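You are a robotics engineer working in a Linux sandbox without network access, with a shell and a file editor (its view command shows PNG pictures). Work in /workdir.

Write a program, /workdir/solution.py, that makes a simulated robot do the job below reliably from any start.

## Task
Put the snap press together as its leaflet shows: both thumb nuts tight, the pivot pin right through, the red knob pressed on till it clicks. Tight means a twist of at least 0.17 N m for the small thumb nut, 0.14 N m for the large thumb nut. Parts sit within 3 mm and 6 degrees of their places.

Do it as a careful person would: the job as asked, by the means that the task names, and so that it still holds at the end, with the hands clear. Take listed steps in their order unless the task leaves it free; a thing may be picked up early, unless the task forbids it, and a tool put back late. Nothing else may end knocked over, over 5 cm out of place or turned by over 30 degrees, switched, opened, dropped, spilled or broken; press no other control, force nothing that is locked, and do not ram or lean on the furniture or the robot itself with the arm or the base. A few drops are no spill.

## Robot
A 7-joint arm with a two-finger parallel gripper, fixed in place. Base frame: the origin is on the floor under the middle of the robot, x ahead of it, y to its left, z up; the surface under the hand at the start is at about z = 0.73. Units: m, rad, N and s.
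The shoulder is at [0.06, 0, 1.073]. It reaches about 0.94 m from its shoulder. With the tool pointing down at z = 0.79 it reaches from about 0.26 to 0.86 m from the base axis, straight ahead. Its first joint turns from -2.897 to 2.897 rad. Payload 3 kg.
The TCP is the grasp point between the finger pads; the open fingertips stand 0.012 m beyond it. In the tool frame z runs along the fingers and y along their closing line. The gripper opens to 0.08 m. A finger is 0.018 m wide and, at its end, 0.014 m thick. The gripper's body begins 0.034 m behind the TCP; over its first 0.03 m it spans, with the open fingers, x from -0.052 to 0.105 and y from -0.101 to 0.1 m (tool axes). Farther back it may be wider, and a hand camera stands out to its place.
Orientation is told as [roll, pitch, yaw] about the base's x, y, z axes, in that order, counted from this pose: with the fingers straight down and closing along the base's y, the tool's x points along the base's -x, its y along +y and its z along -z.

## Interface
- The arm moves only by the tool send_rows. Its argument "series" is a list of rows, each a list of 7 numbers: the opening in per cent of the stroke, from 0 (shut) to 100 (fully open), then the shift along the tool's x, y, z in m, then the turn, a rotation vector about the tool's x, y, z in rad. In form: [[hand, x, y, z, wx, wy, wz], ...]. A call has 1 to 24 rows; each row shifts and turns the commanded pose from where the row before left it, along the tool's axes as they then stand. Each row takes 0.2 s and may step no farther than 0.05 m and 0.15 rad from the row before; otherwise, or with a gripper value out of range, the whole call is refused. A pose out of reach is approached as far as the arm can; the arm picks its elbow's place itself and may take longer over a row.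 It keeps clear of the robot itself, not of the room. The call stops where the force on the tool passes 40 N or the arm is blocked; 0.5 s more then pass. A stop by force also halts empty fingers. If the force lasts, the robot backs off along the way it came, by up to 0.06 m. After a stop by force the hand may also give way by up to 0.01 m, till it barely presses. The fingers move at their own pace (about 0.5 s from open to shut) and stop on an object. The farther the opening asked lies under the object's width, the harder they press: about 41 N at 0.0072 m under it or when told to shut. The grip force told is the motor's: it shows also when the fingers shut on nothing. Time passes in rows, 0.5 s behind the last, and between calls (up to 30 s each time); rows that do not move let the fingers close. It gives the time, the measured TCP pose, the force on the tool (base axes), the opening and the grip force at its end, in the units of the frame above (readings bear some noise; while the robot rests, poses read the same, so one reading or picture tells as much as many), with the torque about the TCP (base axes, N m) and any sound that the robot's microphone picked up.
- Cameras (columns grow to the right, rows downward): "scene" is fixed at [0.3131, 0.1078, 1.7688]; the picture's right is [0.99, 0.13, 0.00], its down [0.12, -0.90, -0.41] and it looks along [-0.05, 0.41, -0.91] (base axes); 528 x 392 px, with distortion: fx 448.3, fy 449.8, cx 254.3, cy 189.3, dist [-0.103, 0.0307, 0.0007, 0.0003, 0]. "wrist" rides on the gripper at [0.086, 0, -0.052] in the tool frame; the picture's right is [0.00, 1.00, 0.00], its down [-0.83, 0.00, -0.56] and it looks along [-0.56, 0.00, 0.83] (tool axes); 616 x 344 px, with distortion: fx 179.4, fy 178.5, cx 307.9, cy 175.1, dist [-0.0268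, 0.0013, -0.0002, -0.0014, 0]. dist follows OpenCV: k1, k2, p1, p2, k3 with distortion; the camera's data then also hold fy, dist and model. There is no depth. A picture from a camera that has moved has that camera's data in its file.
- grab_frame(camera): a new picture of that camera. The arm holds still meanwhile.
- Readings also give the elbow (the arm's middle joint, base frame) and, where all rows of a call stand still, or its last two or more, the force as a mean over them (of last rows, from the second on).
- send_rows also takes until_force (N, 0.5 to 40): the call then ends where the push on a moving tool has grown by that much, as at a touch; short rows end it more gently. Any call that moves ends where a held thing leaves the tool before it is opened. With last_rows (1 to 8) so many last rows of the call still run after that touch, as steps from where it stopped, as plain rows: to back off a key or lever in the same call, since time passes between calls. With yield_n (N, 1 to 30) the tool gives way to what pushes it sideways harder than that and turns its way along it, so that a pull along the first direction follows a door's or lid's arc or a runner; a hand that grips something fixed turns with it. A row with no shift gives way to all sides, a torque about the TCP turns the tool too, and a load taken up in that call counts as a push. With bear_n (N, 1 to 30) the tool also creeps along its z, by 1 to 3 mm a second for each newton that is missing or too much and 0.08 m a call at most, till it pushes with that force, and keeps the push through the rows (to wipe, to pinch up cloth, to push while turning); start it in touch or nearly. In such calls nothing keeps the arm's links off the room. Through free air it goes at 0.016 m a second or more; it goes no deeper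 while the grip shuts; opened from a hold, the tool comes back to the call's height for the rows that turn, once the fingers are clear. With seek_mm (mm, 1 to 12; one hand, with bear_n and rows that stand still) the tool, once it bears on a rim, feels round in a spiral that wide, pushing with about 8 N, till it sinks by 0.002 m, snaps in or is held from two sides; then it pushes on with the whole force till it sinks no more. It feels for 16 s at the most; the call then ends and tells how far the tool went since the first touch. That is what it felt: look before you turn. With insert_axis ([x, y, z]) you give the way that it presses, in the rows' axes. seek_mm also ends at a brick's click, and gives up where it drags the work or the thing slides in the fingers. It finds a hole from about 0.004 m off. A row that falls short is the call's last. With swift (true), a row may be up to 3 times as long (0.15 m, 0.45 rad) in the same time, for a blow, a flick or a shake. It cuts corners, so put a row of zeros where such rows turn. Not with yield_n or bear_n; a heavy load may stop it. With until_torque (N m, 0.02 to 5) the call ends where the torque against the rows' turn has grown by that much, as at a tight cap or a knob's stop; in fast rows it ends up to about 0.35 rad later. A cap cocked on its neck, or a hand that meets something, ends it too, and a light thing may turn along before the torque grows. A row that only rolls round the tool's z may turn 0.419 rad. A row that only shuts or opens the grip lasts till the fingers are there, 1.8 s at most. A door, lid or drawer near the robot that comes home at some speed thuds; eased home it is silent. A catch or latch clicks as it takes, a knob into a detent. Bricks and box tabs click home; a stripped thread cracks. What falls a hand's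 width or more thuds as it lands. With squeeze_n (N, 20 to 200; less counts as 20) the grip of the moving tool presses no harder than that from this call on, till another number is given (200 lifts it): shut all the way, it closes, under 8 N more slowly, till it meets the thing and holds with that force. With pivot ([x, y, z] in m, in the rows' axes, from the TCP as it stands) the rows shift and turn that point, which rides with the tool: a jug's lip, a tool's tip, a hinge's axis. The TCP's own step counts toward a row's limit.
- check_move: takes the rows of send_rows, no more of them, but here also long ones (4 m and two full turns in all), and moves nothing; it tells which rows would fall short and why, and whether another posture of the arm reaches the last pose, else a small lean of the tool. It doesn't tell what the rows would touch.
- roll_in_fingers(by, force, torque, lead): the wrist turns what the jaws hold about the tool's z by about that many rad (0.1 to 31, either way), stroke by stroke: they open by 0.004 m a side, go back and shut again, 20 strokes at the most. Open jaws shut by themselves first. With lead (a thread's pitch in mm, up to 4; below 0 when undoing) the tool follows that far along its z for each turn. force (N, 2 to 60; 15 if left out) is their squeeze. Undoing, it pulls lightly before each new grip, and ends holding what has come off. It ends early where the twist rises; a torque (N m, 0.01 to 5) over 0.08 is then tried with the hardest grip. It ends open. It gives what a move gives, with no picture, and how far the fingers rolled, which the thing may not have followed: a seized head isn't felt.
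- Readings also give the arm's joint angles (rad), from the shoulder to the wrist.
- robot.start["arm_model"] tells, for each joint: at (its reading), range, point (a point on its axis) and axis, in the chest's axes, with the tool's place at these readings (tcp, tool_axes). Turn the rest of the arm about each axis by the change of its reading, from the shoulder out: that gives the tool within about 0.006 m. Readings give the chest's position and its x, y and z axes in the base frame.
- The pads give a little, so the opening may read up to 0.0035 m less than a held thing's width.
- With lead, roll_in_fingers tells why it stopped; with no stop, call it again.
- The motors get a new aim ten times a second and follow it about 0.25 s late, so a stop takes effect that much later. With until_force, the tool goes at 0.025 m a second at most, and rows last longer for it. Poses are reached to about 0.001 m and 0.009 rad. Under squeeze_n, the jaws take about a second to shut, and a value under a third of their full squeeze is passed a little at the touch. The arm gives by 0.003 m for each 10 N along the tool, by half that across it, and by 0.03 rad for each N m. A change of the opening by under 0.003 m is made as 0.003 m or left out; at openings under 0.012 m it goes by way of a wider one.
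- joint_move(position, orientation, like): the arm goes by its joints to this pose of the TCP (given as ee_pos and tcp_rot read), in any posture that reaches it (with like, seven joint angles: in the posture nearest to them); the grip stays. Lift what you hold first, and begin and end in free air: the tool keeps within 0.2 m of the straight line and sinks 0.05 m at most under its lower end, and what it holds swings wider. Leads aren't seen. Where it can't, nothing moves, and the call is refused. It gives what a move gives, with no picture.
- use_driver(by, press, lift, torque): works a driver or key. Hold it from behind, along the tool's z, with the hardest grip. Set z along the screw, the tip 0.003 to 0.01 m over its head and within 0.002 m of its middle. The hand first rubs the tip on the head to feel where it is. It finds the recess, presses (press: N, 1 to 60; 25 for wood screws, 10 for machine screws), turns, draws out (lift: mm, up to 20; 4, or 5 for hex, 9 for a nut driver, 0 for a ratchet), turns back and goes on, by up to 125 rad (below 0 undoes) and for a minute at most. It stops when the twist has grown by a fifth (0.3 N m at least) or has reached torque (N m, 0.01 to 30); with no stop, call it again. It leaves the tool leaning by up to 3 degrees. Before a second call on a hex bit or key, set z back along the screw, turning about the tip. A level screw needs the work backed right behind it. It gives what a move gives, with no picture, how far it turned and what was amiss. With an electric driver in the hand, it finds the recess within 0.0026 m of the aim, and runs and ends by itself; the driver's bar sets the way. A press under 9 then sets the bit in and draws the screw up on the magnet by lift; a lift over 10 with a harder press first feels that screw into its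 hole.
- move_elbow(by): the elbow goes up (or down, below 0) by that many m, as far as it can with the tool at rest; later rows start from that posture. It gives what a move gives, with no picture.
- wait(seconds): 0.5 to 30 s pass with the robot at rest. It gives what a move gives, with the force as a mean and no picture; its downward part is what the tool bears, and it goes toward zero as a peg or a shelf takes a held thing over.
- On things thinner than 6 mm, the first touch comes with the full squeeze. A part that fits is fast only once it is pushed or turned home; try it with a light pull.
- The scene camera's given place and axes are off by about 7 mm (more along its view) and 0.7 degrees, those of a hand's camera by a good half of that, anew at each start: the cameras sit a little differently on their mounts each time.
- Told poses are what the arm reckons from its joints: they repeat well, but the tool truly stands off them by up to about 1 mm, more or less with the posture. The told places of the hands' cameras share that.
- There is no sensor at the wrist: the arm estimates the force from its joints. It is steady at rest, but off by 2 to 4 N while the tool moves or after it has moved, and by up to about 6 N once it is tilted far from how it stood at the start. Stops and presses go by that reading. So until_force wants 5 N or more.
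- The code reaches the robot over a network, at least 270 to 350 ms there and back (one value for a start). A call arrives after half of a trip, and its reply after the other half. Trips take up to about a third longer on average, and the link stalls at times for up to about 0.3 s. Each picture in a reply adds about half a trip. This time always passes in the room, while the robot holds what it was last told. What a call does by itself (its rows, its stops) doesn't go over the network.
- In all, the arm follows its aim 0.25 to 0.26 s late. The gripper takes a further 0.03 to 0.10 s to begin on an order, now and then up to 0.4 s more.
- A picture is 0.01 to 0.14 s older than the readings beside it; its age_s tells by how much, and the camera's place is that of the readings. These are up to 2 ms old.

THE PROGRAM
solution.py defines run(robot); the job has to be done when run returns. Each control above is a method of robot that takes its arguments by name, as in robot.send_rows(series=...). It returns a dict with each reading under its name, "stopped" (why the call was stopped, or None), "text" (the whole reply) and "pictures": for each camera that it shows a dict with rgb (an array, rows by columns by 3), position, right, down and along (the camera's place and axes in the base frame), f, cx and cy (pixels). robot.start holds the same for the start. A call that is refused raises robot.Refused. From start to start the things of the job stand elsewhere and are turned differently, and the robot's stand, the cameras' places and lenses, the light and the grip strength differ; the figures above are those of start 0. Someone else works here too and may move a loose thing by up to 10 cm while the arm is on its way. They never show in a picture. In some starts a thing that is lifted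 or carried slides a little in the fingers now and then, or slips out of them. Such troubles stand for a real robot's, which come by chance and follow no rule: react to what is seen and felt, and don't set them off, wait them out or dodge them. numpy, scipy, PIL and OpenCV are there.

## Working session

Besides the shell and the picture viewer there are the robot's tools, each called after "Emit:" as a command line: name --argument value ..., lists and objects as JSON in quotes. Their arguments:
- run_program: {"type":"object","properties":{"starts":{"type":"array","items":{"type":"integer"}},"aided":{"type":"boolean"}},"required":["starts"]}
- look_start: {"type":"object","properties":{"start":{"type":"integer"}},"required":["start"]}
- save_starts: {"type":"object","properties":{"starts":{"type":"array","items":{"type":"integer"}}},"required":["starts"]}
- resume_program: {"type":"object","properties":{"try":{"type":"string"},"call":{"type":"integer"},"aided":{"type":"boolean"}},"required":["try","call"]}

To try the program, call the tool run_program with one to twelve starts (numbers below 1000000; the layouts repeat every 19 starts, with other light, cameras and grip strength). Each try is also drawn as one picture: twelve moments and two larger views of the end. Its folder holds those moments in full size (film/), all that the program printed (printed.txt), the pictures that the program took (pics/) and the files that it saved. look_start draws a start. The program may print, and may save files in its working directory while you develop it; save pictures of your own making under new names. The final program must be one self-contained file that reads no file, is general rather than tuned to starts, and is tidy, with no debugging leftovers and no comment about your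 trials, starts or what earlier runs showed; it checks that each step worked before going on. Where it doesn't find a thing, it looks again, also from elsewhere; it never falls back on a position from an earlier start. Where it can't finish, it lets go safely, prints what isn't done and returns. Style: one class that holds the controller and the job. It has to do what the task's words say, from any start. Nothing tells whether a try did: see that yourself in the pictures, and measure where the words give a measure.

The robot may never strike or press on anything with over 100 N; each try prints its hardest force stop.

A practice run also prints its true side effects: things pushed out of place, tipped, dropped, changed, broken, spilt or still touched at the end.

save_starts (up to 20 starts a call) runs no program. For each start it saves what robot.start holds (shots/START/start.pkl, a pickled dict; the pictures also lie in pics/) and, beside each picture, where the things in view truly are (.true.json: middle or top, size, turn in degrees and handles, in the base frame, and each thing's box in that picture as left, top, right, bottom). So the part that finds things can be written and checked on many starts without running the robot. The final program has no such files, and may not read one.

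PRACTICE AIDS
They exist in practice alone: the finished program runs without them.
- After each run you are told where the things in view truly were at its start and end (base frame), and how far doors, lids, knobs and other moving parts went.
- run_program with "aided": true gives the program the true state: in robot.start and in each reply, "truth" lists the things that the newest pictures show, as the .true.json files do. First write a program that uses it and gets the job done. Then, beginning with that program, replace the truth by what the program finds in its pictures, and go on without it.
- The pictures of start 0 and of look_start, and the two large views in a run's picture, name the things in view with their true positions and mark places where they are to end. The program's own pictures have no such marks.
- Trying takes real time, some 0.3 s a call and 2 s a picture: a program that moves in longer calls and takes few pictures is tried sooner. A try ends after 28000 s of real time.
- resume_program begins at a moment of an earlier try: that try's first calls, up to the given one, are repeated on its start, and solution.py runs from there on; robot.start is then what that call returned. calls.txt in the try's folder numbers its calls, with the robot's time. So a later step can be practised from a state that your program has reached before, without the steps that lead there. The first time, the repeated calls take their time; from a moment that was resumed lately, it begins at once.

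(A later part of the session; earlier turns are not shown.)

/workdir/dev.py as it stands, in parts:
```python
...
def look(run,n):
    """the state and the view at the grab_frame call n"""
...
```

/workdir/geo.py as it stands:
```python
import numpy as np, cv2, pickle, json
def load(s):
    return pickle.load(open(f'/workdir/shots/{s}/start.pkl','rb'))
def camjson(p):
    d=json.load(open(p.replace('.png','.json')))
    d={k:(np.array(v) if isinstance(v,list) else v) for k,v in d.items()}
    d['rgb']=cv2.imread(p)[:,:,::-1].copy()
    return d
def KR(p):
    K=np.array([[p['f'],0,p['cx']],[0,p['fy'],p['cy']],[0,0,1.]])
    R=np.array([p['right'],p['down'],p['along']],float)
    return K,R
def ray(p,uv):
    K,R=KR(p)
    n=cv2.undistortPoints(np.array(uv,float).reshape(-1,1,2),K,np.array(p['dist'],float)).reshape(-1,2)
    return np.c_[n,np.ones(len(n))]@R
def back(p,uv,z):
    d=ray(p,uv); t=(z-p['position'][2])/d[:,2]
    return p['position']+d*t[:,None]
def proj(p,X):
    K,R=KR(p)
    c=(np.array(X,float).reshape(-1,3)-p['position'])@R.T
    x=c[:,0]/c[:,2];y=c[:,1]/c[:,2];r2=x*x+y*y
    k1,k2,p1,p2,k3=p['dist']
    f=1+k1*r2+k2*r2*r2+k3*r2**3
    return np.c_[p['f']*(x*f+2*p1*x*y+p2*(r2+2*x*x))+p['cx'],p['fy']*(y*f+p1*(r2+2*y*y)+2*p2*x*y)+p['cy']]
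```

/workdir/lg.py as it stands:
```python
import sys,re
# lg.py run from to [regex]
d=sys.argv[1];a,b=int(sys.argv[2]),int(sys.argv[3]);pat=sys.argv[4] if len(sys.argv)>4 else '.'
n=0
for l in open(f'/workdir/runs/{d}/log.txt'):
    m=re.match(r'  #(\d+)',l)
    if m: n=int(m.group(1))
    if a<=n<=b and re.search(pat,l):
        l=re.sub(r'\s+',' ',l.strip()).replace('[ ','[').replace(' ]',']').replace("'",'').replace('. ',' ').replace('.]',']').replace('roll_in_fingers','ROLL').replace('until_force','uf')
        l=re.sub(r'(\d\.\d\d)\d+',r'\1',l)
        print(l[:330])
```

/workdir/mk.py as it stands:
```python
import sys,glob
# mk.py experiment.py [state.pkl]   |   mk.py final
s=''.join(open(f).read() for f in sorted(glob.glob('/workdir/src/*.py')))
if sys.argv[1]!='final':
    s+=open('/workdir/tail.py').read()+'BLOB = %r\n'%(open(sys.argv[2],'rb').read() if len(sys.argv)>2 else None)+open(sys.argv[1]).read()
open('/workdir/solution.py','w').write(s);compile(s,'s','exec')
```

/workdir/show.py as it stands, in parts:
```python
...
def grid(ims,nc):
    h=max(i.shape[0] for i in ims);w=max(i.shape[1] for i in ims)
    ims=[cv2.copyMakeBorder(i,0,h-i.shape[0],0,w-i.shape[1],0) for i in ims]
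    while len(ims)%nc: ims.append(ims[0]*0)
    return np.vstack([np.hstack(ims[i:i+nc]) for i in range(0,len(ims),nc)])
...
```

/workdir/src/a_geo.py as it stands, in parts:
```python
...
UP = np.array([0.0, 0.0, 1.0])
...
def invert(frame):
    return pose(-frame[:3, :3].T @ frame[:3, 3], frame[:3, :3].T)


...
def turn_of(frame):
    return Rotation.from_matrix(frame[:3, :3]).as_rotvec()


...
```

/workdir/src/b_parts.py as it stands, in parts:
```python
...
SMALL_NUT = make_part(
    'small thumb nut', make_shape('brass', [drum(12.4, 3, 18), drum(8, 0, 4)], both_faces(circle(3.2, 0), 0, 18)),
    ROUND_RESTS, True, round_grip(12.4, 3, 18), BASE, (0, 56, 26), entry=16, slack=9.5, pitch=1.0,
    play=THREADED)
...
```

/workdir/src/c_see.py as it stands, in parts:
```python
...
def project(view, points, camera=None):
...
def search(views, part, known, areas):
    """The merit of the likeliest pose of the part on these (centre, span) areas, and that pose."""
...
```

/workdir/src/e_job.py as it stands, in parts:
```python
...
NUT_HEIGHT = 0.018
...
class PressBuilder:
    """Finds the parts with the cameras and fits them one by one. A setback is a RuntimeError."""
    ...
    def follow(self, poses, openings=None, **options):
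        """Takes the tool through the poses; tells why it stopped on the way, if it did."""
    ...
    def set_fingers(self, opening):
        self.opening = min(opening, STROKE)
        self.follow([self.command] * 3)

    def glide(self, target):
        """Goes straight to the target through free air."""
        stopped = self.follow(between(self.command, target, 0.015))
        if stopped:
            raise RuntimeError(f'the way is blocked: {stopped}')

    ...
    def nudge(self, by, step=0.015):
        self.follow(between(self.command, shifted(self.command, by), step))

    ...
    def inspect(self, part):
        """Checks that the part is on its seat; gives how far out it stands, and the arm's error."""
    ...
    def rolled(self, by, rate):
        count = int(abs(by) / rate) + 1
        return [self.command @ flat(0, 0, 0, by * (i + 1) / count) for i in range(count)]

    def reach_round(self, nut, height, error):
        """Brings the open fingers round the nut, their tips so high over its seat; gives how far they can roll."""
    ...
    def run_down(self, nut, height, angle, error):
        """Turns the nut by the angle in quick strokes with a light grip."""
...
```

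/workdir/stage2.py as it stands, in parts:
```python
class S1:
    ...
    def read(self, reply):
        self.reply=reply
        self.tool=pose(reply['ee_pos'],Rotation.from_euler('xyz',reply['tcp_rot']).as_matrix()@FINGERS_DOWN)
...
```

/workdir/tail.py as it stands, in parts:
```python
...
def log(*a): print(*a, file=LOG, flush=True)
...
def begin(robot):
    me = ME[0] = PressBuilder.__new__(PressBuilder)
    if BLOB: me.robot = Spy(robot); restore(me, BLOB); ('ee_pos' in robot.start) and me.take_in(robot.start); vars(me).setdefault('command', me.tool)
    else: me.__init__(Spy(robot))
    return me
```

```bash
cd /workdir && ls runs/017_start24 | grep -v "^look_\|^tile_\|^state_" ; ls runs/017_start24/film; cat runs/017_start24/printed.txt | tail -40; python3 -c "
import json
d=json.load(open('shots/5/pics/000_scene.true.json'))
print(d.keys())
for t in d['things']: print(t)
" | cut -c1-330; cat t10.py
```

```text
calls.txt
film
film.png
log.txt
pics
printed.txt
solution.py
tiles
00_0s.png
01_46s.png
02_105s.png
03_181s.png
04_294s.png
05_467s.png
06_652s.png
07_851s.png
08_1051s.png
09_1298s.png
10_1600s.png
11_1942s.png
Setback: the small thumb nut does not get tight
Setback: the return spring is not where it was
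The press is put together.
dict_keys(['time_s', 'things'])
{'name': 'die holder', 'centre': [0.784, 0.054, 0.74], 'size': [0.036, 0.036, 0.019], 'yaw': -56.0, 'tilt': 0, 'foot_top_z': [0.73, 0.749], 'box': [209, 104, 223, 119]}
{'name': 'lower die', 'centre': [0.475, 0.343, 0.741], 'size': [0.014, 0.014, 0.022], 'yaw': 80.0, 'tilt': 0, 'foot_top_z': [0.73, 0.752]}
{'name': 'hem guide', 'centre': [0.667, 0.257, 0.743], 'size': [0.052, 0.042, 0.026], 'yaw': 159.0, 'tilt': 0, 'foot_top_z': [0.73, 0.756], 'box': [138, 159, 159, 181]}
{'name': 'press head', 'centre': [0.395, 0.154, 0.774], 'size': [0.158, 0.036, 0.088], 'yaw': -113.0, 'tilt': 0, 'foot_top_z': [0.73, 0.818], 'box': [177, 254, 244, 280]}
{'name': 'return spring', 'centre': [0.574, 0.149, 0.743], 'size': [0.02, 0.019, 0.026], 'yaw': 105.0, 'tilt': 0, 'foot_top_z': [0.73, 0.756], 'box': [192, 192, 201, 201]}
{'name': 'press ram', 'centre': [0.71, -0.247, 0.772], 'size': [0.022, 0.022, 0.084], 'yaw': 73.0, 'tilt': 0, 'foot_top_z': [0.73, 0.814], 'box': [329, 99, 343, 116]}
{'name': 'press lever', 'centre': [0.602, -0.205, 0.745], 'size': [0.17, 0.014, 0.03], 'yaw': 70.0, 'tilt': 0, 'foot_top_z': [0.73, 0.76], 'box': [296, 148, 361, 162]}
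{'name': 'pivot pin', 'centre': [0.725, -0.168, 0.76], 'size': [0.02, 0.062, 0.02], 'yaw': -121.0, 'tilt': 0, 'foot_top_z': [0.75, 0.77], 'box': [296, 101, 308, 125]}
{'name': 'small thumb nut', 'centre': [0.523, 0.15, 0.739], 'size': [0.025, 0.025, 0.018], 'yaw': 37.0, 'tilt': 0, 'foot_top_z': [0.73, 0.748], 'box': [196, 211, 206, 222]}
{'name': 'large thumb nut', 'centre': [0.494, -0.024, 0.739], 'size': [0.034, 0.034, 0.018], 'yaw': 11.0, 'tilt': 0, 'foot_top_z': [0.73, 0.748], 'box': [263, 205, 277, 218]}
{'name': 'palm knob', 'centre': [0.475, -0.096, 0.743], 'size': [0.034, 0.034, 0.026], 'yaw': -28.0, 'tilt': 0, 'foot_top_z': [0.73, 0.756], 'box': [293, 206, 306, 219]}
exec(open('dev.py').read())
# explore the free search
def depth_map(view, things):
    points = np.vstack([apply(frame, part.skin) for part, frame in things])
    pixels = project(view, points)
    seen = in_picture(view, pixels, 0)
    depth = np.full(view.image.shape[:2], 9, np.float32)
    np.minimum.at(depth, tuple(pixels[seen, ::-1].round().astype(int).T), np.float32(length(points[seen] - view.camera[:3, 3])))
    return cv2.erode(depth, np.ones((5, 5)))
for run in ('017_start19','017_start20','017_start26'):
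    L=open(f'runs/{run}/log.txt').read()
    import re
    print(run,[m for m in re.findall(r'== find (.*) state (\d+)',L)][:6])
```

```bash
cd /workdir && cat > tq.py <<'EOF'
import sys,re,glob
for d in sorted(glob.glob(f'/workdir/runs/{sys.argv[1]}*')):
    L=[l for l in open(d+'/log.txt')];out=''
    for i,l in enumerate(L):
        if l.startswith('== tighten'): out+='\n  '+l.split()[2]+':'
        if 'until_torque' in l:
            g=lambda x: float(re.search(r'Tz=(\S+)',x).group(1))
            m=re.search(r'stopped in row (\d+)',l)
            if m: out+=f" T{m.group(1)}({round(100*(g(l)-g(L[i-1])))},{round(100*(g(l)-g(L[i+1])))})"; f=re.search(r'w=\S+',l).group(0)
    print(d.split('/')[-1],out[:520])
EOF
python3 tq.py 017; grep -h until_torque runs/017_start2[13]/log.txt | grep stopped | cut -c1-400 | head -8; grep -n "== " runs/017_start24/log.txt | head -6; sed -n 120,126p runs/017_start24/calls.txt | cut -c1-200
```

```text
017_start19 
  small: T9(19,11) T9(13,-6) T9(8,-9)
  small: T3(5,-7) T5(1,-6) T3(11,-1)
  large: T8(-20,-12) T7(7,-7)
017_start20 
  small: T3(22,20) T3(-2,1)
  large: T8(-25,-15) T8(-15,-17)
017_start21 
  small: T7(20,-2) T7(1,-11)
  large: T9(6,-9) T8(0,-15)
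017_start22 
  small: T8(25,5)
  small: T3(6,3) T3(22,4) T3(1,-6)
  large: T3(3,-7) T3(-13,-12)
017_start23 
  small: T8(-18,2) T7(6,-5)
  large: T2(-25,-16) T3(-6,-9)
017_start24 
  small: T3(10,-4)
  small: T3(1,-7) T3(13,-7) T7(25,-13) T4(2,1) T4(15,-11)
  large: T6(-25,-13) T6(-5,-13)
017_start25 
017_start26 
  small: T3(-11,3) T4(33,11) T4(30,8)
  large: T2(-7,-10) T2(-4,-5)
017_start27 
017_start28 
  small: T3(-3,-7) T3(-22,-2) T3(15,7) T3(0,6) T3(12,5)
  large: T6(0,-7) T3(3,-12) T3(-5,-4)
  #222 t525 7 {'until_torque': 0.38} p=[ 0.09 55.75 46.45] F=[-0.8  1.2 -0.5] Tz=0.00 w=23.5/44 stopped in row 7: the torque grew by the amount asked; the commanded pose is now the measured one 
  #226 t532 7 {'until_torque': 0.38} p=[-0.21 55.15 46.45] F=[ 0.5 -0.  -0.6] Tz=-0.12 w=23.5/44 stopped in row 7: the torque grew by the amount asked; the commanded pose is now the measured one 
  #369 t888 10 {'until_torque': 0.38} p=[-113.75    0.06  129.44] F=[-0.3  0.1 -0.2] Tz=-0.07 w=33.0/44 stopped in row 9: the torque grew by the amount asked; the commanded pose is now the measured one 
  #373 t897 10 {'until_torque': 0.38} p=[-114.05    0.06  129.34] F=[-0.2 -0.3  0.2] Tz=0.02 w=32.1/43 stopped in row 8: the torque grew by the amount asked; the commanded pose is now the measured one 
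  #198 t463 10 {'until_torque': 0.38} p=[ 0.11 56.36 46.53] F=[ 1.7 -1.3  1.1] Tz=0.02 w=23.7/38 stopped in row 8: the torque grew by the amount asked; the commanded pose is now the measured one 
  #202 t471 10 {'until_torque': 0.38} p=[-0.18 56.5  46.33] F=[ 0.7 -1.3  0.3] Tz=-0.03 w=23.7/38 stopped in row 7: the torque grew by the amount asked; the commanded pose is now the measured one 
  #298 t737 13 {'until_torque': 0.38} p=[-115.08   -0.47  128.7 ] F=[ 0.5 -0.1  0.9] Tz=-0.15 w=32.5/38 stopped in row 2: the torque grew by the amount asked; the commanded pose is now the measured one 
  #302 t742 13 {'until_torque': 0.38} p=[-115.15   -0.4   128.6 ] F=[ 0.1 -0.4  1.3] Tz=-0.01 w=32.8/38 stopped in row 3: the torque grew by the amount asked; the commanded pose is now the measured one 
29:== fit die holder state 31
63:== fit lower die state 58
92:== fit hem guide state 79
121:== fit small thumb nut state 102
148:== tighten small thumb nut state 123
521:== recover  state 447
120 235.9 s send_rows
121 237.4 s send_rows
122 238.7 s wait
123 239.1 s grab_frame
124 240.9 s wait
125 241.3 s grab_frame
126 247.3 s send_rows
```

```bash
cd /workdir && sed -i "s/vars(me).setdefault('command', me.tool)/vars(me).setdefault('command', me.tool); vars(me).setdefault('shunned', [])/" tail.py && cat > x2.py <<'EOF'
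def run(robot):
    me = begin(robot)
    nut = SMALL_NUT
    def tr(r):
        for t in r.get('truth', {}).get('things', []) if isinstance(r.get('truth'), dict) else r.get('truth') or []:
            if t['name'] == nut.name: return t['yaw'], t['centre'][2]
    def probe(label):
        rs = [me.robot.wait(seconds=0.5) for _ in range(2)]
        log('   PROBE', label, 'Tz', [r['torque'][2] for r in rs], 'yaw', round(np.degrees(rs[-1]['tcp_rot'][2]), 1), 'w', rs[-1]['width'], tr(rs[-1]))
    for _ in range(6):
        proud, error = me.inspect(nut)
        probe('inspect')
        if proud < 0.0007: break
        feed = np.clip(proud - 0.0005, 0.0003, 0.002)
        me.run_down(nut, NUT_HEIGHT + max(proud - feed, 0) - 0.0038, 2 * np.pi * feed / nut.pitch, error)
        me.nudge(0.035 * UP)
    sweep = me.reach_round(nut, NUT_HEIGHT / 2, error)
    log('sweep', sweep)
    start, opening = me.command, me.opening
    last, still = None, 0
    for stroke in range(16):
        me.set_fingers(0)
        probe('gripped')
        for k in range(6):
            me.follow(me.rolled(0.1, 0.04))
            probe(f'stroke {stroke} step {k}')
        me.set_fingers(opening)
        probe('open')
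        me.glide(start)
        r = me.robot.grab_frame(camera='wrist'); log('   PIC', tr(r))
        y = tr(r)
        if y and last and abs((y[0] - last[0] + 180) % 360 - 180) < 12: still += 1
        last = y
        if still >= 5: break
    me.nudge(0.035 * UP)
    me.inspect(nut)
EOF
python3 mk.py x2.py runs/017_start24/state_0123.pkl
```

```text
(no output)
```

Emit:
resume_program --try "017_start24" --call 123 --aided true

```text
start 24: the program ran to its end; ended at 828 s after 380 calls; force stops 0; side effects: none; picture: runs/018_start24/film.png
truly, at the start (base frame, m): die holder middle [0.784, 0.054, 0.74], turned -56.0 degrees; lower die middle [0.476, 0.343, 0.741], turned 80.0 degrees; hem guide middle [0.667, 0.257, 0.743], turned 159.0 degrees; press head middle [0.395, 0.154, 0.774], turned -113.0 degrees; return spring middle [0.574, 0.149, 0.743], turned 105.0 degrees; press ram middle [0.71, -0.247, 0.772], turned 73.0 degrees; press lever middle [0.602, -0.205, 0.745], turned 70.0 degrees; pivot pin middle [0.725, -0.168, 0.76], turned -121.0 degrees; small thumb nut middle [0.523, 0.15, 0.739], turned 37.0 degrees; large thumb nut middle [0.494, -0.024, 0.739], turned 11.0 degrees; palm knob middle [0.475, -0.096, 0.743], turned -28.0 degrees; tool stand middle [0.738, -0.146, 0.753], turned -121.0 degrees
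truly, at the end (base frame, m): die holder middle [0.675, 0.035, 0.754], turned 19.0 degrees; lower die middle [0.676, 0.035, 0.764], turned 50.0 degrees; hem guide middle [0.725, 0.035, 0.757], turned -92.0 degrees; press head middle [0.395, 0.154, 0.774], turned -113.0 degrees; return spring middle [0.574, 0.149, 0.743], turned 105.0 degrees; press ram middle [0.71, -0.247, 0.772], turned 73.0 degrees; press lever middle [0.602, -0.205, 0.745], turned 70.0 degrees; pivot pin middle [0.725, -0.168, 0.76], turned -121.0 degrees; small thumb nut middle [0.731, 0.035, 0.765], turned -13.0 degrees; large thumb nut middle [0.494, -0.024, 0.739], turned 11.0 degrees; palm knob middle [0.475, -0.096, 0.743], turned -28.0 degrees; snap press leaflet middle [0.927, 0.068, 0.863], turned -89.0 degrees; tool stand middle [0.738, -0.146, 0.753], turned -121.0 degrees; cone seat middle [0.77, -0.362, 0.735], turned -90.0 degrees; cone seat middle [0.68, -0.362, 0.735], turned -90.0 degrees
```

```bash
cd /workdir && grep -E "PROBE|PIC|inspect ->|sweep" runs/018_start24/log.txt | sed 's/   PROBE //' | cut -c1-110 | head -120
```

```text
    inspect -> 6.2
inspect Tz [-0.05, -0.05] yaw -0.2 w 0.034 (20.0, 0.771)
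    inspect -> 3.3
inspect Tz [-0.1, -0.09] yaw 126.7 w 0.0352 (-60.0, 0.769)
    inspect -> 1.2
inspect Tz [-0.03, -0.03] yaw 126.5 w 0.0347 (-140.0, 0.766)
    inspect -> 0.5
inspect Tz [-0.06, -0.04] yaw 126.5 w 0.0349 (-101.0, 0.766)
sweep 0.28
gripped Tz [0.01, -0.01] yaw -173.9 w 0.0238 (-101.0, 0.766)
stroke 0 step 0 Tz [-0.05, -0.02] yaw -179.5 w 0.0238 (-106.0, 0.766)
stroke 0 step 1 Tz [0.04, 0.04] yaw 174.7 w 0.0238 (-112.0, 0.766)
stroke 0 step 2 Tz [-0.07, -0.03] yaw 168.9 w 0.0238 (-118.0, 0.766)
stroke 0 step 3 Tz [0.0, 0.01] yaw 163.5 w 0.0238 (-123.0, 0.766)
stroke 0 step 4 Tz [-0.01, -0.02] yaw 157.5 w 0.0238 (-129.0, 0.766)
stroke 0 step 5 Tz [0.35, 0.32] yaw 152.2 w 0.0238 (-134.0, 0.766)
open Tz [0.16, 0.16] yaw 151.9 w 0.0331 (-134.0, 0.766)
   PIC (-134.0, 0.766)
gripped Tz [-0.08, -0.11] yaw -173.8 w 0.024 (-134.0, 0.766)
stroke 1 step 0 Tz [-0.15, -0.17] yaw -179.7 w 0.024 (-140.0, 0.765)
stroke 1 step 1 Tz [-0.12, -0.14] yaw 174.7 w 0.024 (-146.0, 0.765)
stroke 1 step 2 Tz [-0.02, -0.03] yaw 168.9 w 0.024 (-151.0, 0.765)
stroke 1 step 3 Tz [-0.13, -0.13] yaw 163.4 w 0.024 (-157.0, 0.765)
stroke 1 step 4 Tz [0.02, 0.04] yaw 157.5 w 0.024 (-163.0, 0.765)
stroke 1 step 5 Tz [0.15, 0.13] yaw 152.2 w 0.0238 (-166.0, 0.765)
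open Tz [0.13, 0.14] yaw 151.9 w 0.0331 (-166.0, 0.765)
   PIC (-166.0, 0.765)
gripped Tz [-0.06, -0.07] yaw -173.8 w 0.0241 (-166.0, 0.765)
stroke 2 step 0 Tz [-0.09, -0.11] yaw -179.7 w 0.0241 (-172.0, 0.765)
stroke 2 step 1 Tz [-0.01, -0.02] yaw 174.8 w 0.0241 (-178.0, 0.765)
stroke 2 step 2 Tz [0.06, 0.04] yaw 169.2 w 0.0241 (177.0, 0.765)
stroke 2 step 3 Tz [0.05, 0.05] yaw 163.4 w 0.0241 (171.0, 0.765)
stroke 2 step 4 Tz [0.06, 0.04] yaw 157.5 w 0.0241 (165.0, 0.765)
stroke 2 step 5 Tz [0.25, 0.24] yaw 152.3 w 0.0241 (161.0, 0.765)
open Tz [0.11, 0.13] yaw 152.1 w 0.0334 (161.0, 0.765)
   PIC (161.0, 0.765)
gripped Tz [0.01, 0.03] yaw -173.8 w 0.0243 (161.0, 0.765)
stroke 3 step 0 Tz [0.0, 0.0] yaw -179.4 w 0.0243 (155.0, 0.765)
stroke 3 step 1 Tz [0.0, 0.0] yaw 174.6 w 0.0243 (149.0, 0.765)
stroke 3 step 2 Tz [-0.05, -0.03] yaw 169.0 w 0.0243 (144.0, 0.765)
stroke 3 step 3 Tz [-0.04, -0.02] yaw 163.5 w 0.0243 (138.0, 0.765)
stroke 3 step 4 Tz [-0.08, -0.07] yaw 157.6 w 0.0243 (132.0, 0.765)
stroke 3 step 5 Tz [0.23, 0.23] yaw 152.3 w 0.0243 (127.0, 0.765)
open Tz [-0.03, -0.02] yaw 152.0 w 0.0327 (127.0, 0.765)
   PIC (127.0, 0.765)
gripped Tz [-0.13, -0.12] yaw -173.8 w 0.0243 (127.0, 0.765)
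stroke 4 step 0 Tz [-0.09, -0.11] yaw -179.5 w 0.0243 (122.0, 0.765)
stroke 4 step 1 Tz [-0.12, -0.12] yaw 174.6 w 0.0243 (116.0, 0.765)
stroke 4 step 2 Tz [-0.07, -0.05] yaw 169.2 w 0.0243 (110.0, 0.765)
stroke 4 step 3 Tz [-0.09, -0.09] yaw 163.4 w 0.0243 (105.0, 0.765)
stroke 4 step 4 Tz [-0.01, -0.02] yaw 157.7 w 0.0243 (99.0, 0.765)
stroke 4 step 5 Tz [0.26, 0.27] yaw 152.4 w 0.0244 (94.0, 0.765)
open Tz [0.07, 0.04] yaw 152.1 w 0.0327 (94.0, 0.765)
   PIC (94.0, 0.765)
gripped Tz [-0.01, -0.01] yaw -173.7 w 0.0243 (94.0, 0.765)
stroke 5 step 0 Tz [-0.07, -0.06] yaw -179.3 w 0.0243 (88.0, 0.765)
stroke 5 step 1 Tz [-0.04, -0.04] yaw 174.9 w 0.0243 (82.0, 0.765)
stroke 5 step 2 Tz [-0.03, -0.03] yaw 169.0 w 0.0243 (76.0, 0.765)
stroke 5 step 3 Tz [-0.02, -0.02] yaw 163.5 w 0.0243 (71.0, 0.765)
stroke 5 step 4 Tz [-0.05, -0.05] yaw 157.7 w 0.0243 (65.0, 0.765)
stroke 5 step 5 Tz [0.3, 0.3] yaw 152.6 w 0.0243 (60.0, 0.765)
open Tz [0.05, 0.06] yaw 152.3 w 0.0327 (60.0, 0.765)
   PIC (60.0, 0.765)
gripped Tz [-0.01, -0.02] yaw -173.7 w 0.0241 (60.0, 0.765)
stroke 6 step 0 Tz [-0.06, -0.04] yaw -179.3 w 0.0241 (54.0, 0.765)
stroke 6 step 1 Tz [0.04, 0.04] yaw 174.8 w 0.0241 (48.0, 0.765)
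stroke 6 step 2 Tz [-0.01, 0.01] yaw 169.1 w 0.0241 (43.0, 0.765)
stroke 6 step 3 Tz [-0.07, -0.09] yaw 163.6 w 0.0241 (37.0, 0.765)
stroke 6 step 4 Tz [-0.01, 0.01] yaw 157.9 w 0.0241 (31.0, 0.765)
stroke 6 step 5 Tz [0.28, 0.23] yaw 152.3 w 0.0241 (26.0, 0.765)
open Tz [0.06, 0.05] yaw 152.1 w 0.0334 (26.0, 0.765)
   PIC (26.0, 0.765)
gripped Tz [0.07, 0.04] yaw -173.8 w 0.0238 (25.0, 0.765)
stroke 7 step 0 Tz [0.04, 0.04] yaw -179.5 w 0.0238 (20.0, 0.765)
stroke 7 step 1 Tz [0.05, 0.08] yaw 174.9 w 0.0238 (14.0, 0.765)
stroke 7 step 2 Tz [0.04, 0.01] yaw 169.3 w 0.0238 (8.0, 0.765)
stroke 7 step 3 Tz [0.06, 0.07] yaw 163.7 w 0.024 (4.0, 0.765)
stroke 7 step 4 Tz [-0.01, -0.03] yaw 157.8 w 0.0243 (4.0, 0.765)
stroke 7 step 5 Tz [0.28, 0.25] yaw 152.5 w 0.0243 (1.0, 0.765)
open Tz [0.0, 0.01] yaw 152.2 w 0.0327 (1.0, 0.765)
   PIC (1.0, 0.765)
gripped Tz [-0.01, 0.01] yaw -173.8 w 0.0241 (1.0, 0.765)
stroke 8 step 0 Tz [0.14, 0.06] yaw -179.4 w 0.0243 (1.0, 0.765)
stroke 8 step 1 Tz [0.0, -0.09] yaw 175.0 w 0.0241 (1.0, 0.765)
stroke 8 step 2 Tz [0.03, 0.08] yaw 169.1 w 0.0238 (1.0, 0.765)
stroke 8 step 3 Tz [0.17, 0.2] yaw 163.7 w 0.0238 (1.0, 0.765)
stroke 8 step 4 Tz [0.14, 0.02] yaw 158.0 w 0.0241 (0.0, 0.765)
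stroke 8 step 5 Tz [0.26, 0.26] yaw 152.3 w 0.0243 (-2.0, 0.765)
open Tz [0.02, 0.02] yaw 152.0 w 0.0336 (-2.0, 0.765)
   PIC (-2.0, 0.765)
gripped Tz [-0.16, -0.11] yaw -173.6 w 0.0241 (-2.0, 0.765)
stroke 9 step 0 Tz [0.02, -0.08] yaw -179.2 w 0.0243 (-2.0, 0.765)
stroke 9 step 1 Tz [0.05, 0.03] yaw 174.8 w 0.0243 (-2.0, 0.765)
stroke 9 step 2 Tz [-0.11, -0.18] yaw 169.3 w 0.0241 (-2.0, 0.765)
stroke 9 step 3 Tz [0.04, -0.02] yaw 163.5 w 0.0238 (-2.0, 0.765)
stroke 9 step 4 Tz [0.24, 0.12] yaw 157.9 w 0.0238 (-3.0, 0.765)
stroke 9 step 5 Tz [0.3, 0.28] yaw 152.7 w 0.0241 (-6.0, 0.765)
open Tz [0.14, 0.11] yaw 152.3 w 0.0333 (-6.0, 0.765)
   PIC (-6.0, 0.765)
gripped Tz [0.18, 0.0] yaw -173.4 w 0.0238 (-6.0, 0.765)
stroke 10 step 0 Tz [0.04, -0.05] yaw -179.0 w 0.0241 (-6.0, 0.765)
stroke 10 step 1 Tz [0.16, 0.12] yaw 175.0 w 0.0243 (-6.0, 0.765)
stroke 10 step 2 Tz [-0.1, -0.09] yaw 169.1 w 0.0243 (-6.0, 0.765)
stroke 10 step 3 Tz [-0.07, 0.0] yaw 163.4 w 0.024 (-6.0, 0.765)
stroke 10 step 4 Tz [0.0, 0.12] yaw 157.9 w 0.0238 (-6.0, 0.765)
stroke 10 step 5 Tz [0.33, 0.29] yaw 152.6 w 0.0238 (-9.0, 0.765)
open Tz [0.04, 0.05] yaw 152.3 w 0.0331 (-9.0, 0.765)
   PIC (-9.0, 0.765)
gripped Tz [0.01, 0.0] yaw -173.8 w 0.0238 (-9.0, 0.765)
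stroke 11 step 0 Tz [0.22, 0.19] yaw -179.0 w 0.024 (-9.0, 0.765)
stroke 11 step 1 Tz [0.05, 0.13] yaw 175.0 w 0.0243 (-9.0, 0.765)
stroke 11 step 2 Tz [0.19, 0.1] yaw 169.3 w 0.0243 (-9.0, 0.765)
stroke 11 step 3 Tz [0.04, 0.08] yaw 163.5 w 0.0241 (-9.0, 0.765)
stroke 11 step 4 Tz [0.03, 0.0] yaw 157.5 w 0.0238 (-9.0, 0.765)
stroke 11 step 5 Tz [0.22, 0.21] yaw 152.3 w 0.0238 (-11.0, 0.765)
open Tz [-0.06, -0.04] yaw 152.0 w 0.0331 (-11.0, 0.765)
   PIC (-11.0, 0.765)
gripped Tz [-0.13, -0.29] yaw -173.9 w 0.0238 (-11.0, 0.765)
stroke 12 step 0 Tz [0.19, 0.2] yaw -179.0 w 0.0238 (-11.0, 0.765)
stroke 12 step 1 Tz [0.14, 0.19] yaw 175.1 w 0.0241 (-11.0, 0.765)
```

```bash
cd /workdir && grep -E "PROBE|PIC|inspect ->|sweep" runs/018_start24/log.txt | sed 's/   PROBE //' | cut -c1-110 | tail -n +121; grep -E "refit|== " runs/018_start24/log.txt | cut -c1-200; tail -5 runs/018_start24/calls.txt
```

```text
stroke 12 step 2 Tz [0.09, 0.15] yaw 169.4 w 0.0243 (-11.0, 0.765)
stroke 12 step 3 Tz [0.08, 0.07] yaw 163.4 w 0.0241 (-11.0, 0.765)
stroke 12 step 4 Tz [-0.02, 0.0] yaw 157.7 w 0.0238 (-11.0, 0.765)
stroke 12 step 5 Tz [0.19, 0.21] yaw 152.5 w 0.0238 (-13.0, 0.765)
open Tz [0.09, 0.07] yaw 152.2 w 0.0331 (-13.0, 0.765)
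   PIC (-13.0, 0.765)
    inspect -> -0.3
    refit small thumb nut s=0.77 MOVED from 0.28 d=[-0.03  0.11  6.15] r=[-0. -0. -0.] -> [-0.12 56.   32.15][-0.  -0.  74.7] 0.3s
    refit small thumb nut s=0.89 d=[-0.1  -0.11  3.25] r=[0. 0. 0.] -> [ 0.08 55.87 29.25][ 0.   0.  74.7] 0.2s
    refit small thumb nut s=0.90 d=[-0.05 -0.11  1.18] r=[0. 0. 0.] -> [ 0.09 55.92 27.18][ 0.   0.  74.7] 0.2s
    refit small thumb nut s=0.89 d=[ 0.03 -0.02  0.45] r=[ 0.  0. -0.] -> [ 0.03 56.02 26.45][ 0.   0.  74.7] 0.2s
    refit small thumb nut s=0.82 d=[-0.08  0.07 -0.31] r=[0. 0. 0.] -> [-0.08 55.94 25.69][ 0.   0.  74.7] 0.3s
499 824.4 s send_rows
500 824.7 s grab_frame
501 826.4 s send_rows
502 827.7 s wait
503 828.1 s grab_frame
```

```bash
cd /workdir && cat > x2.py <<'EOF'
def run(robot):
    me = begin(robot)
    nut = SMALL_NUT
    last = {}
    take = me.take_in
    def take_in(r):
        for t in r.get('truth', {}).get('things', []) if isinstance(r.get('truth'), dict) else r.get('truth') or []:
            if t['name'] == nut.name: last['y'] = t['yaw']
        return take(r)
    me.take_in = take_in
    for _ in range(6):
        proud, error = me.inspect(nut)
        log('   PROBE inspect', round(proud * 1000, 2), last)
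        if proud < 0.0007: break
        feed = np.clip(proud - 0.0005, 0.0003, 0.002)
        me.run_down(nut, NUT_HEIGHT + max(proud - feed, 0) - 0.0038, 2 * np.pi * feed / nut.pitch, error)
        me.nudge(0.035 * UP)
    def strokes(label, sweep, rate, limits, shut=0, pre=0):
        start, opening, out = me.command, me.opening, []
        for limit in limits:
            if pre: me.follow(me.rolled(pre, 0.04))
            if shut is not None: me.set_fingers(shut)
            stopped = me.follow(me.rolled(sweep - pre, rate), until_torque=limit)
            turned = turn_of(invert(start) @ me.tool)[2]
            out.append(f"{limit}:{'T' if stopped else '-'}{turned:.2f}/{last.get('y'):.0f}")
            if shut is not None: me.set_fingers(opening)
            me.glide(start)
        log('   PROBE', label, ' '.join(out))
    sweep = me.reach_round(nut, NUT_HEIGHT - 0.0038, error)
    log('   PROBE sweep', sweep)
    strokes('shallow free', sweep, 0.14, [0.1, 0.14, 0.18, 0.22], None)
    strokes('shallow light', sweep, 0.4, [3, 3, 3, 3], nut.widths[0] - 0.003)
    me.nudge(0.02 * UP)
    sweep = me.reach_round(nut, NUT_HEIGHT / 2, error)
    log('   PROBE sweep', sweep)
    strokes('deep free', 0.4, 0.04, [0.06] * 2 + [0.1] * 3 + [0.14] * 3 + [0.18] * 3, None)
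    strokes('deep free pre', 0.4, 0.04, [0.06] * 2 + [0.1] * 3 + [0.14] * 3, None, 0.05)
    strokes('deep', 0.4, 0.04, [0.15] * 2 + [0.2] * 3 + [0.25] * 3 + [0.3] * 3 + [0.35] * 3)
    strokes('deep fast', 0.4, 0.14, [0.25] * 2 + [0.3] * 2 + [0.35] * 2 + [0.45] * 2)
    me.nudge(0.02 * UP)
    sweep = me.reach_round(nut, NUT_HEIGHT - 0.0038, error)
    strokes('shallow slow', 0.9, 0.04, [0.2, 0.25, 0.3, 0.35, 0.45])
    strokes('shallow mid', sweep, 0.14, [0.25, 0.3, 0.35, 0.45])
    strokes('shallow fast', sweep, 0.4, [0.3, 0.45, 0.6])
    me.nudge(0.035 * UP)
    me.inspect(nut)
EOF
python3 mk.py x2.py runs/017_start24/state_0123.pkl
```

```text
(no output)
```

Emit:
resume_program --try "017_start24" --call 123 --aided true

```text
start 24: the program crashed; ended at 241 s after 2 calls; force stops 0; side effects: none; picture: runs/019_start24/film.png
truly, at the start (base frame, m): die holder middle [0.784, 0.054, 0.74], turned -56.0 degrees; lower die middle [0.476, 0.343, 0.741], turned 80.0 degrees; hem guide middle [0.667, 0.257, 0.743], turned 159.0 degrees; press head middle [0.395, 0.154, 0.774], turned -113.0 degrees; return spring middle [0.574, 0.149, 0.743], turned 105.0 degrees; press ram middle [0.71, -0.247, 0.772], turned 73.0 degrees; press lever middle [0.602, -0.205, 0.745], turned 70.0 degrees; pivot pin middle [0.725, -0.168, 0.76], turned -121.0 degrees; small thumb nut middle [0.523, 0.15, 0.739], turned 37.0 degrees; large thumb nut middle [0.494, -0.024, 0.739], turned 11.0 degrees; palm knob middle [0.475, -0.096, 0.743], turned -28.0 degrees; tool stand middle [0.738, -0.146, 0.753], turned -121.0 degrees
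truly, at the end (base frame, m): die holder middle [0.675, 0.035, 0.754], turned 19.0 degrees; lower die middle [0.676, 0.035, 0.764], turned 50.0 degrees; hem guide middle [0.726, 0.035, 0.757], turned -90.0 degrees; press head middle [0.395, 0.154, 0.774], turned -113.0 degrees; return spring middle [0.574, 0.149, 0.743], turned 105.0 degrees; press ram middle [0.71, -0.247, 0.772], turned 73.0 degrees; press lever middle [0.602, -0.205, 0.745], turned 70.0 degrees; pivot pin middle [0.725, -0.168, 0.76], turned -121.0 degrees; small thumb nut middle [0.731, 0.035, 0.771], turned 20.0 degrees; large thumb nut middle [0.494, -0.024, 0.739], turned 11.0 degrees; palm knob middle [0.475, -0.096, 0.743], turned -28.0 degrees; snap press leaflet middle [0.927, 0.068, 0.863], turned -89.0 degrees; tool stand middle [0.738, -0.146, 0.753], turned -121.0 degrees; cone seat middle [0.77, -0.362, 0.735], turned -90.0 degrees; cone seat middle [0.68, -0.362, 0.735], turned -90.0 degrees
Traceback (most recent call last):
  File "solution.py", line 1369, in run
    proud, error = me.inspect(nut)
                   ~~~~~~~~~~^^^^^
  File "solution.py", line 1341, in g
    try: r = f(me, *a, **k)
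             ~^^^^^^^^^^^^^
  File "solution.py", line 976, in inspect
    view, seat, known = self.look(), self.seat_of(part), self.others(part)
                        ~~~~~~~~~^^
  File "solution.py", line 838, in look
    view = make_view(self.robot.grab_frame(camera='wrist')['pictures']['wrist'])
                     ~~~~~~~~~~~~~~~~~~~~~^^^^^^^^^^^^^^^^
  File "solution.py", line 1316, in call
    pickle.dump((state(ME[0], True), {a: b for a, b in p.items() if a != 'rgb'}, r.get('truth')), open(f'look_{NCALL[0]:04d}.pkl', 'wb'))
    ~~~~~~~~~~~^^^^^^^^^^^^^^^^^^^^^^^^^^^^^^^^^^^^^^^^^^^^^^^^^^^^^^^^^^^^^^^^^^^^^^^^^^^^^^^^^^^^^^^^^^^^^^^^^^^^^^^^^^^^^^^^^^^^^^^^^^
AttributeError: Can't get local object 'run.<locals>.take_in'
```

```bash
cd /workdir && grep -E "PROBE" runs/019_start24/log.txt | sed 's/   PROBE //'
```

```text
(no output)
```

```bash
cd /workdir && python3 - <<'EOF'
s=open('x2.py').read()
s=s.replace("take = me.take_in\n    def take_in(r):","take = PressBuilder.take_in\n    def take_in(me, r):").replace("return take(r)","return take(me, r)").replace("me.take_in = take_in","PressBuilder.take_in = take_in")
open('x2.py','w').write(s)
EOF
python3 mk.py x2.py runs/017_start24/state_0123.pkl
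```

```text
(no output)
```

Emit:
resume_program --try "017_start24" --call 123 --aided true

```text
start 24: the program ran to its end; ended at 763 s after 248 calls; force stops 0; side effects: none; picture: runs/020_start24/film.png
truly, at the start (base frame, m): die holder middle [0.784, 0.054, 0.74], turned -56.0 degrees; lower die middle [0.476, 0.343, 0.741], turned 80.0 degrees; hem guide middle [0.667, 0.257, 0.743], turned 159.0 degrees; press head middle [0.395, 0.154, 0.774], turned -113.0 degrees; return spring middle [0.574, 0.149, 0.743], turned 105.0 degrees; press ram middle [0.71, -0.247, 0.772], turned 73.0 degrees; press lever middle [0.602, -0.205, 0.745], turned 70.0 degrees; pivot pin middle [0.725, -0.168, 0.76], turned -121.0 degrees; small thumb nut middle [0.523, 0.15, 0.739], turned 37.0 degrees; large thumb nut middle [0.494, -0.024, 0.739], turned 11.0 degrees; palm knob middle [0.475, -0.096, 0.743], turned -28.0 degrees; tool stand middle [0.738, -0.146, 0.753], turned -121.0 degrees
truly, at the end (base frame, m): die holder middle [0.675, 0.035, 0.754], turned 19.0 degrees; lower die middle [0.676, 0.035, 0.764], turned 50.0 degrees; hem guide middle [0.725, 0.035, 0.757], turned -90.0 degrees; press head middle [0.395, 0.154, 0.774], turned -113.0 degrees; return spring middle [0.574, 0.149, 0.743], turned 105.0 degrees; press ram middle [0.71, -0.247, 0.772], turned 73.0 degrees; pivot pin middle [0.725, -0.168, 0.76], turned -121.0 degrees; small thumb nut middle [0.731, 0.035, 0.765], turned -7.0 degrees; large thumb nut middle [0.494, -0.024, 0.739], turned 11.0 degrees; palm knob middle [0.475, -0.096, 0.743], turned -28.0 degrees; snap press leaflet middle [0.927, 0.068, 0.863], turned -89.0 degrees; tool stand middle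 [0.738, -0.146, 0.753], turned -121.0 degrees; cone seat middle [0.77, -0.362, 0.735], turned -90.0 degrees; cone seat middle [0.68, -0.362, 0.735], turned -90.0 degrees
```

```bash
cd /workdir && grep -E "PROBE" runs/020_start24/log.txt | sed 's/   PROBE //'
```

```text
inspect 6.01 {'y': 20.0}
inspect 3.14 {'y': -60.0}
inspect 1.27 {'y': -140.0}
inspect 0.48 {'y': -99.0}
sweep 0.48
shallow free 0.1:-0.48/-99 0.14:-0.48/-99 0.18:T0.40/-99 0.22:-0.48/-99
shallow light 3:-0.48/-127 3:-0.48/-154 3:-0.48/179 3:-0.48/151
sweep 0.28
deep free 0.06:-0.40/151 0.06:T0.32/151 0.1:-0.40/151 0.1:T0.35/151 0.1:-0.40/151 0.14:-0.40/151 0.14:-0.40/151 0.14:T0.37/151 0.18:-0.39/151 0.18:-0.40/151 0.18:-0.40/151
deep free pre 0.06:-0.39/151 0.06:T0.14/151 0.1:-0.40/151 0.1:-0.41/151 0.1:T0.22/151 0.14:-0.40/151 0.14:-0.39/151 0.14:T0.27/151
deep 0.15:T0.37/130 0.15:T0.39/108 0.2:-0.40/85 0.2:-0.40/62 0.2:T0.40/39 0.25:-0.40/17 0.25:T0.21/9 0.25:T0.21/9 0.3:T0.25/7 0.3:-0.38/2 0.3:T0.05/2 0.35:-0.39/1 0.35:-0.38/1 0.35:-0.39/0
deep fast 0.25:T0.37/0 0.25:-0.39/0 0.3:T0.38/0 0.3:T0.38/0 0.35:T0.38/0 0.35:-0.39/0 0.45:-0.39/-1 0.45:-0.39/-1
shallow slow 0.2:T0.03/-1 0.25:T0.06/-1 0.3:T0.05/-1 0.35:-0.89/-4 0.45:-0.89/-7
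shallow mid 0.25:T0.10/-7 0.3:T0.14/-7 0.35:-0.47/-7 0.45:-0.48/-7
shallow fast 0.3:-0.48/-7 0.45:-0.48/-7 0.6:-0.48/-7
```

```bash
cd /workdir && grep -H "Setback\|Not done\|put together" runs/01[5-7]*/printed.txt | sed 's/runs\///; s/\/printed.txt//' | cut -c1-150 | uniq -c | head -70; for f in $(grep -l "slipped out" runs/01[5-7]*/log.txt); do echo $f; grep -B4 "!! fit.*slipped\|!! park.*slipped" $f | grep "  #" | cut -c1-230; done
```

```text
      1 017_start19:Setback: the small thumb nut does not get tight
      2 017_start19:Setback: the press ram has something in the way of the fingers
      2 017_start19:Setback: the way is blocked: stopped in row 1: the arm was blocked (hand on something outside); the commanded pose is now the measured one
      3 017_start19:Setback: the press ram has something in the way of the fingers
      2 017_start19:Setback: the way is blocked: stopped in row 1: the arm was blocked (hand on something outside); the commanded pose is now the measured one
      1 017_start19:Setback: the way is blocked: stopped in row 12: the force on the tool passed its limit at 40 N (the readings are from after the stop); the
      7 017_start19:Setback: the press ram has something in the way of the fingers
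      1 017_start19:Setback: the way is blocked: stopped in row 1: the arm was blocked (hand on something outside); the commanded pose is now the measured one
      1 017_start19:Setback: the press ram has something in the way of the fingers
      1 017_start19:Not done: fit the press ram, fit the press lever, fit the pivot pin, fasten the pivot pin, fit the palm knob.
      1 017_start20:Setback: the die holder is not where it was
      1 017_start20:Setback: the hem guide slipped out of the fingers
      1 017_start20:Setback: the small thumb nut slipped out of the fingers
      1 017_start20:Setback: the press ram slipped out of the fingers
      1 017_start20:Setback: the way is blocked: stopped in row 21: the force on the tool passed its limit at 40 N (the readings are from after the stop); the
      5 017_start20:Setback: the way is blocked: stopped in row 7: the force on the tool passed its limit at 40 N (the readings are from after the stop); the 
      1 017_start20:Setback: the press ram is not in sight
      1 017_start20:Setback: the way is blocked: stopped in row 2: the force on the tool passed its limit at 40 N (the readings are from after the stop); the 
      1 017_start20:Setback: the way is blocked: stopped in row 7: the force on the tool passed its limit at 40 N (the readings are from after the stop); the 
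      1 017_start20:Setback: the press ram is not in sight
      1 017_start20:Setback: the way is blocked: stopped in row 2: the force on the tool passed its limit at 40 N (the readings are from after the stop); the 
      1 017_start20:Setback: the way is blocked: stopped in row 7: the force on the tool passed its limit at 40 N (the readings are from after the stop); the 
      1 017_start20:Setback: the press ram is not in sight
      1 017_start20:Setback: the way is blocked: stopped in row 2: the force on the tool passed its limit at 40 N (the readings are from after the stop); the 
      2 017_start20:Setback: the way is blocked: stopped in row 7: the force on the tool passed its limit at 40 N (the readings are from after the stop); the 
      1 017_start20:Not done: fit the press ram, fit the press lever, fit the pivot pin, fasten the pivot pin, fit the palm knob.
      1 017_start21:The press is put together.
      1 017_start22:Setback: the small thumb nut does not get tight
      1 017_start22:The press is put together.
      1 017_start23:The press is put together.
      1 017_start24:Setback: the small thumb nut does not get tight
      1 017_start24:Setback: the return spring is not where it was
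      1 017_start24:The press is put together.
     20 017_start25:Setback: the base of the press is not where it seemed to be
      1 017_start25:Not done: fit the die holder, fit the lower die, fit the hem guide, fit the small thumb nut, fasten the small thumb nut, fit the press hea
      1 017_start26:Setback: the small thumb nut slipped out of the fingers
      1 017_start26:Setback: the press lever slipped out of the fingers
     18 017_start26:Setback: the press lever lies where the hand cannot get at it
      1 017_start26:Not done: fit the press lever, fit the pivot pin, fasten the pivot pin, fit the palm knob.
     20 017_start27:Setback: the base of the press is not where it seemed to be
      1 017_start27:Not done: fit the die holder, fit the lower die, fit the hem guide, fit the small thumb nut, fasten the small thumb nut, fit the press hea
      1 017_start28:The press is put together.
runs/016_start12/log.txt
  #267 t613 1  p=[218.97 -24.72  33.91] F=[-1.8 -0.8 -0.5] Tz=0.04 w=29.9/0  
  #268 t614 3  p=[218.87 -24.72  33.81] F=[-1.9 -0.6 -0.5] Tz=0.04 w=18.5/42  
  #269 t616 3  p=[219.02 -25.26  63.71] F=[-1.2 -0.8 -1.3] Tz=-0.03 w=0.0/32 stopped in row 3: the held thing left the tool; the commanded pose is now the measured one 
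runs/017_start20/log.txt
  #97 t201 3  p=[-128.98 -127.83   16.86] F=[0.5 0.4 0.6] Tz=0.00 w=29.0/30  
  #98 t202 3  p=[-129.03 -128.14   47.26] F=[-0.2  0.7 -0. ] Tz=-0.08 w=29.0/30  
  #99 t205 19  p=[-90.32 -70.66 122.24] F=[-0.1  0.1  0.4] Tz=-0.07 w=0.0/24 stopped in row 8: the held thing left the tool; the commanded pose is now the measured one heard: thud
  #157 t324 1  p=[-211.58 -126.86   17.34] F=[0.3 0.8 0.3] Tz=-0.08 w=35.0/0  
  #158 t326 3  p=[-211.78 -127.06   17.14] F=[-1.1 -0.8  0.5] Tz=-0.06 w=24.1/30  
  #159 t327 3  p=[-211.23 -127.27   46.74] F=[ 0.   0.3 -0.9] Tz=-0.02 w=24.1/30  
  #160 t330 20  p=[-144.97  -69.25  156.86] F=[-0.3  0.5  1.2] Tz=-0.11 w=0.0/24 stopped in row 9: the held thing left the tool; the commanded pose is now the measured one 
  #563 t1345 3  p=[255.4  -88.78  83.35] F=[ 1.7 -0.6  1.2] Tz=0.02 w=21.0/30  
  #564 t1347 3  p=[255.06 -89.09 113.25] F=[ 1.8 -0.1 -0.9] Tz=-0.21 w=21.0/30  
  #565 t1351 20  p=[ -0.64   0.01 242.5 ] F=[-0.7 -0.2  0.2] Tz=-0.11 w=0.0/24 stopped in row 18: the held thing left the tool; the commanded pose is now the measured one heard: thud
runs/017_start26/log.txt
  #111 t223 1  p=[-84.55 -89.56  16.88] F=[ 1.1 -1.1  1.7] Tz=0.12 w=34.8/0  
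  #112 t225 3  p=[-84.41 -89.56  16.78] F=[ 0.9 -1.1  1.5] Tz=0.13 w=24.5/25  
  #113 t226 3  p=[-84.36 -89.13  47.47] F=[ 0.  -2.3 -1.9] Tz=-0.07 w=24.5/25  
  #114 t228 12  p=[-19.    22.71 117.63] F=[-1.8 -1.3  0.9] Tz=0.21 w=0.0/19 stopped in row 8: the held thing left the tool; the commanded pose is now the measured one heard: thud
  #540 t1327 3  p=[   3.85 -185.44   18.38] F=[-0.  -1.   2.8] Tz=0.19 w=13.9/25  
  #541 t1329 3  p=[   4.11 -185.36   48.28] F=[ 1.1 -0.6 -1. ] Tz=-0.13 w=13.9/25  
  #542 t1331 24  p=[   4.37 -185.36  184.78] F=[ 0.3 -0.3  0.9] Tz=0.13 w=0.0/18 stopped in row 7: the held thing left the tool; the commanded pose is now the measured one heard: thud
```

```bash
cd /workdir && python3 lg.py 017_start20 565 680 'search|==|!!' | head -30; ls runs/017_start20/look_0[56]* | tr '\n' ' ' | sed 's/runs\/017_start20\/look_//g; s/.pkl//g'; cat show.py; cat > t11.py <<'EOF'
exec(open('dev.py').read())
ims=[]
for run,ns,p in (('017_start20',(591,594,597),(0.663,-0.059,0.757)),('017_start19',(873,876,879),(0.481,0.715,0.748))):
    for n in ns:
        try: me,v=look(run,n)
        except Exception as e: print(run,n,e); continue
        c=project(v,np.array(p)).astype(int);c=np.clip(c,70,[545,273])
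        im=v.image[c[1]-70:c[1]+70,c[0]-70:c[0]+70,::-1].astype(np.uint8)
        ims.append(cv2.resize(im,None,fx=3,fy=3,interpolation=cv2.INTER_CUBIC))
cv2.imwrite('v/a.png',grid(ims,3))
EOF
python3 t11.py
```

```text
!! fit press ram the press ram slipped out of the fingers
!! work the press ram slipped out of the fingers
== recover state 565
!! recover the way is blocked: stopped in row 21: the force on the tool passed its limit at 40 N (the readings are from after the stop); the commanded pose is now the measured one
== recover state 568
!! recover the way is blocked: stopped in row 7: the force on the tool passed its limit at 40 N (the readings are from after the stop); the commanded pose is now the measured one
== recover state 571
!! recover the way is blocked: stopped in row 7: the force on the tool passed its limit at 40 N (the readings are from after the stop); the commanded pose is now the measured one
== recover state 574
!! recover the way is blocked: stopped in row 7: the force on the tool passed its limit at 40 N (the readings are from after the stop); the commanded pose is now the measured one
== recover state 577
!! recover the way is blocked: stopped in row 7: the force on the tool passed its limit at 40 N (the readings are from after the stop); the commanded pose is now the measured one
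== recover state 580
!! recover the way is blocked: stopped in row 7: the force on the tool passed its limit at 40 N (the readings are from after the stop); the commanded pose is now the measured one
== recover state 583
== find press ram state 588
search press ram 1.16 [178.87 148.62 4.12][-46.4 59.8 63.6] 6.6s
search press ram 1.50 [94.96 -18.97 2.97][-105.4 9.3 135.4] 9.2s
search press ram 1.51 [178.57 146.9 7.84][-60.5 73.7 61.4] 4.6s
!! find press ram the press ram is not in sight
!! work the press ram is not in sight
== recover state 635
!! recover the way is blocked: stopped in row 2: the force on the tool passed its limit at 40 N (the readings are from after the stop); the commanded pose is now the measured one
== recover state 639
!! recover the way is blocked: stopped in row 7: the force on the tool passed its limit at 40 N (the readings are from after the stop); the commanded pose is now the measured one
== recover state 642
== find press ram state 647
search press ram 1.51 [183.72 151.39 6.77][127 -0.6 -127.4] 6.2s
0506 0517 0534 0537 0541 0546 0549 0555 0558 0562 0588 0591 0594 0597 0601 0604 0607 0610 0613 0616 0619 0622 0625 0629 0632 0635 0647 0650 0653 0656 0660 0663 0666 0669 0672 0675 0678 0681 0684 0688 0691 0694 import sys,glob,cv2,numpy as np
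def grid(ims,nc):
    h=max(i.shape[0] for i in ims);w=max(i.shape[1] for i in ims)
    ims=[cv2.copyMakeBorder(i,0,h-i.shape[0],0,w-i.shape[1],0) for i in ims]
    while len(ims)%nc: ims.append(ims[0]*0)
    return np.vstack([np.hstack(ims[i:i+nc]) for i in range(0,len(ims),nc)])
def lab(im,t):
    im=np.ascontiguousarray(im); cv2.putText(im,str(t),(4,16),0,0.55,(0,255,255),2); return im
def crop(f,box=None,s=2,g=1.0):
    im=cv2.imread(f)
    if box: im=im[box[1]:box[3],box[0]:box[2]]
    im=np.clip(im*float(g),0,255).astype(np.uint8)
    return lab(cv2.resize(im,None,fx=s,fy=s,interpolation=cv2.INTER_CUBIC),f.split('/')[-1][:3])
```

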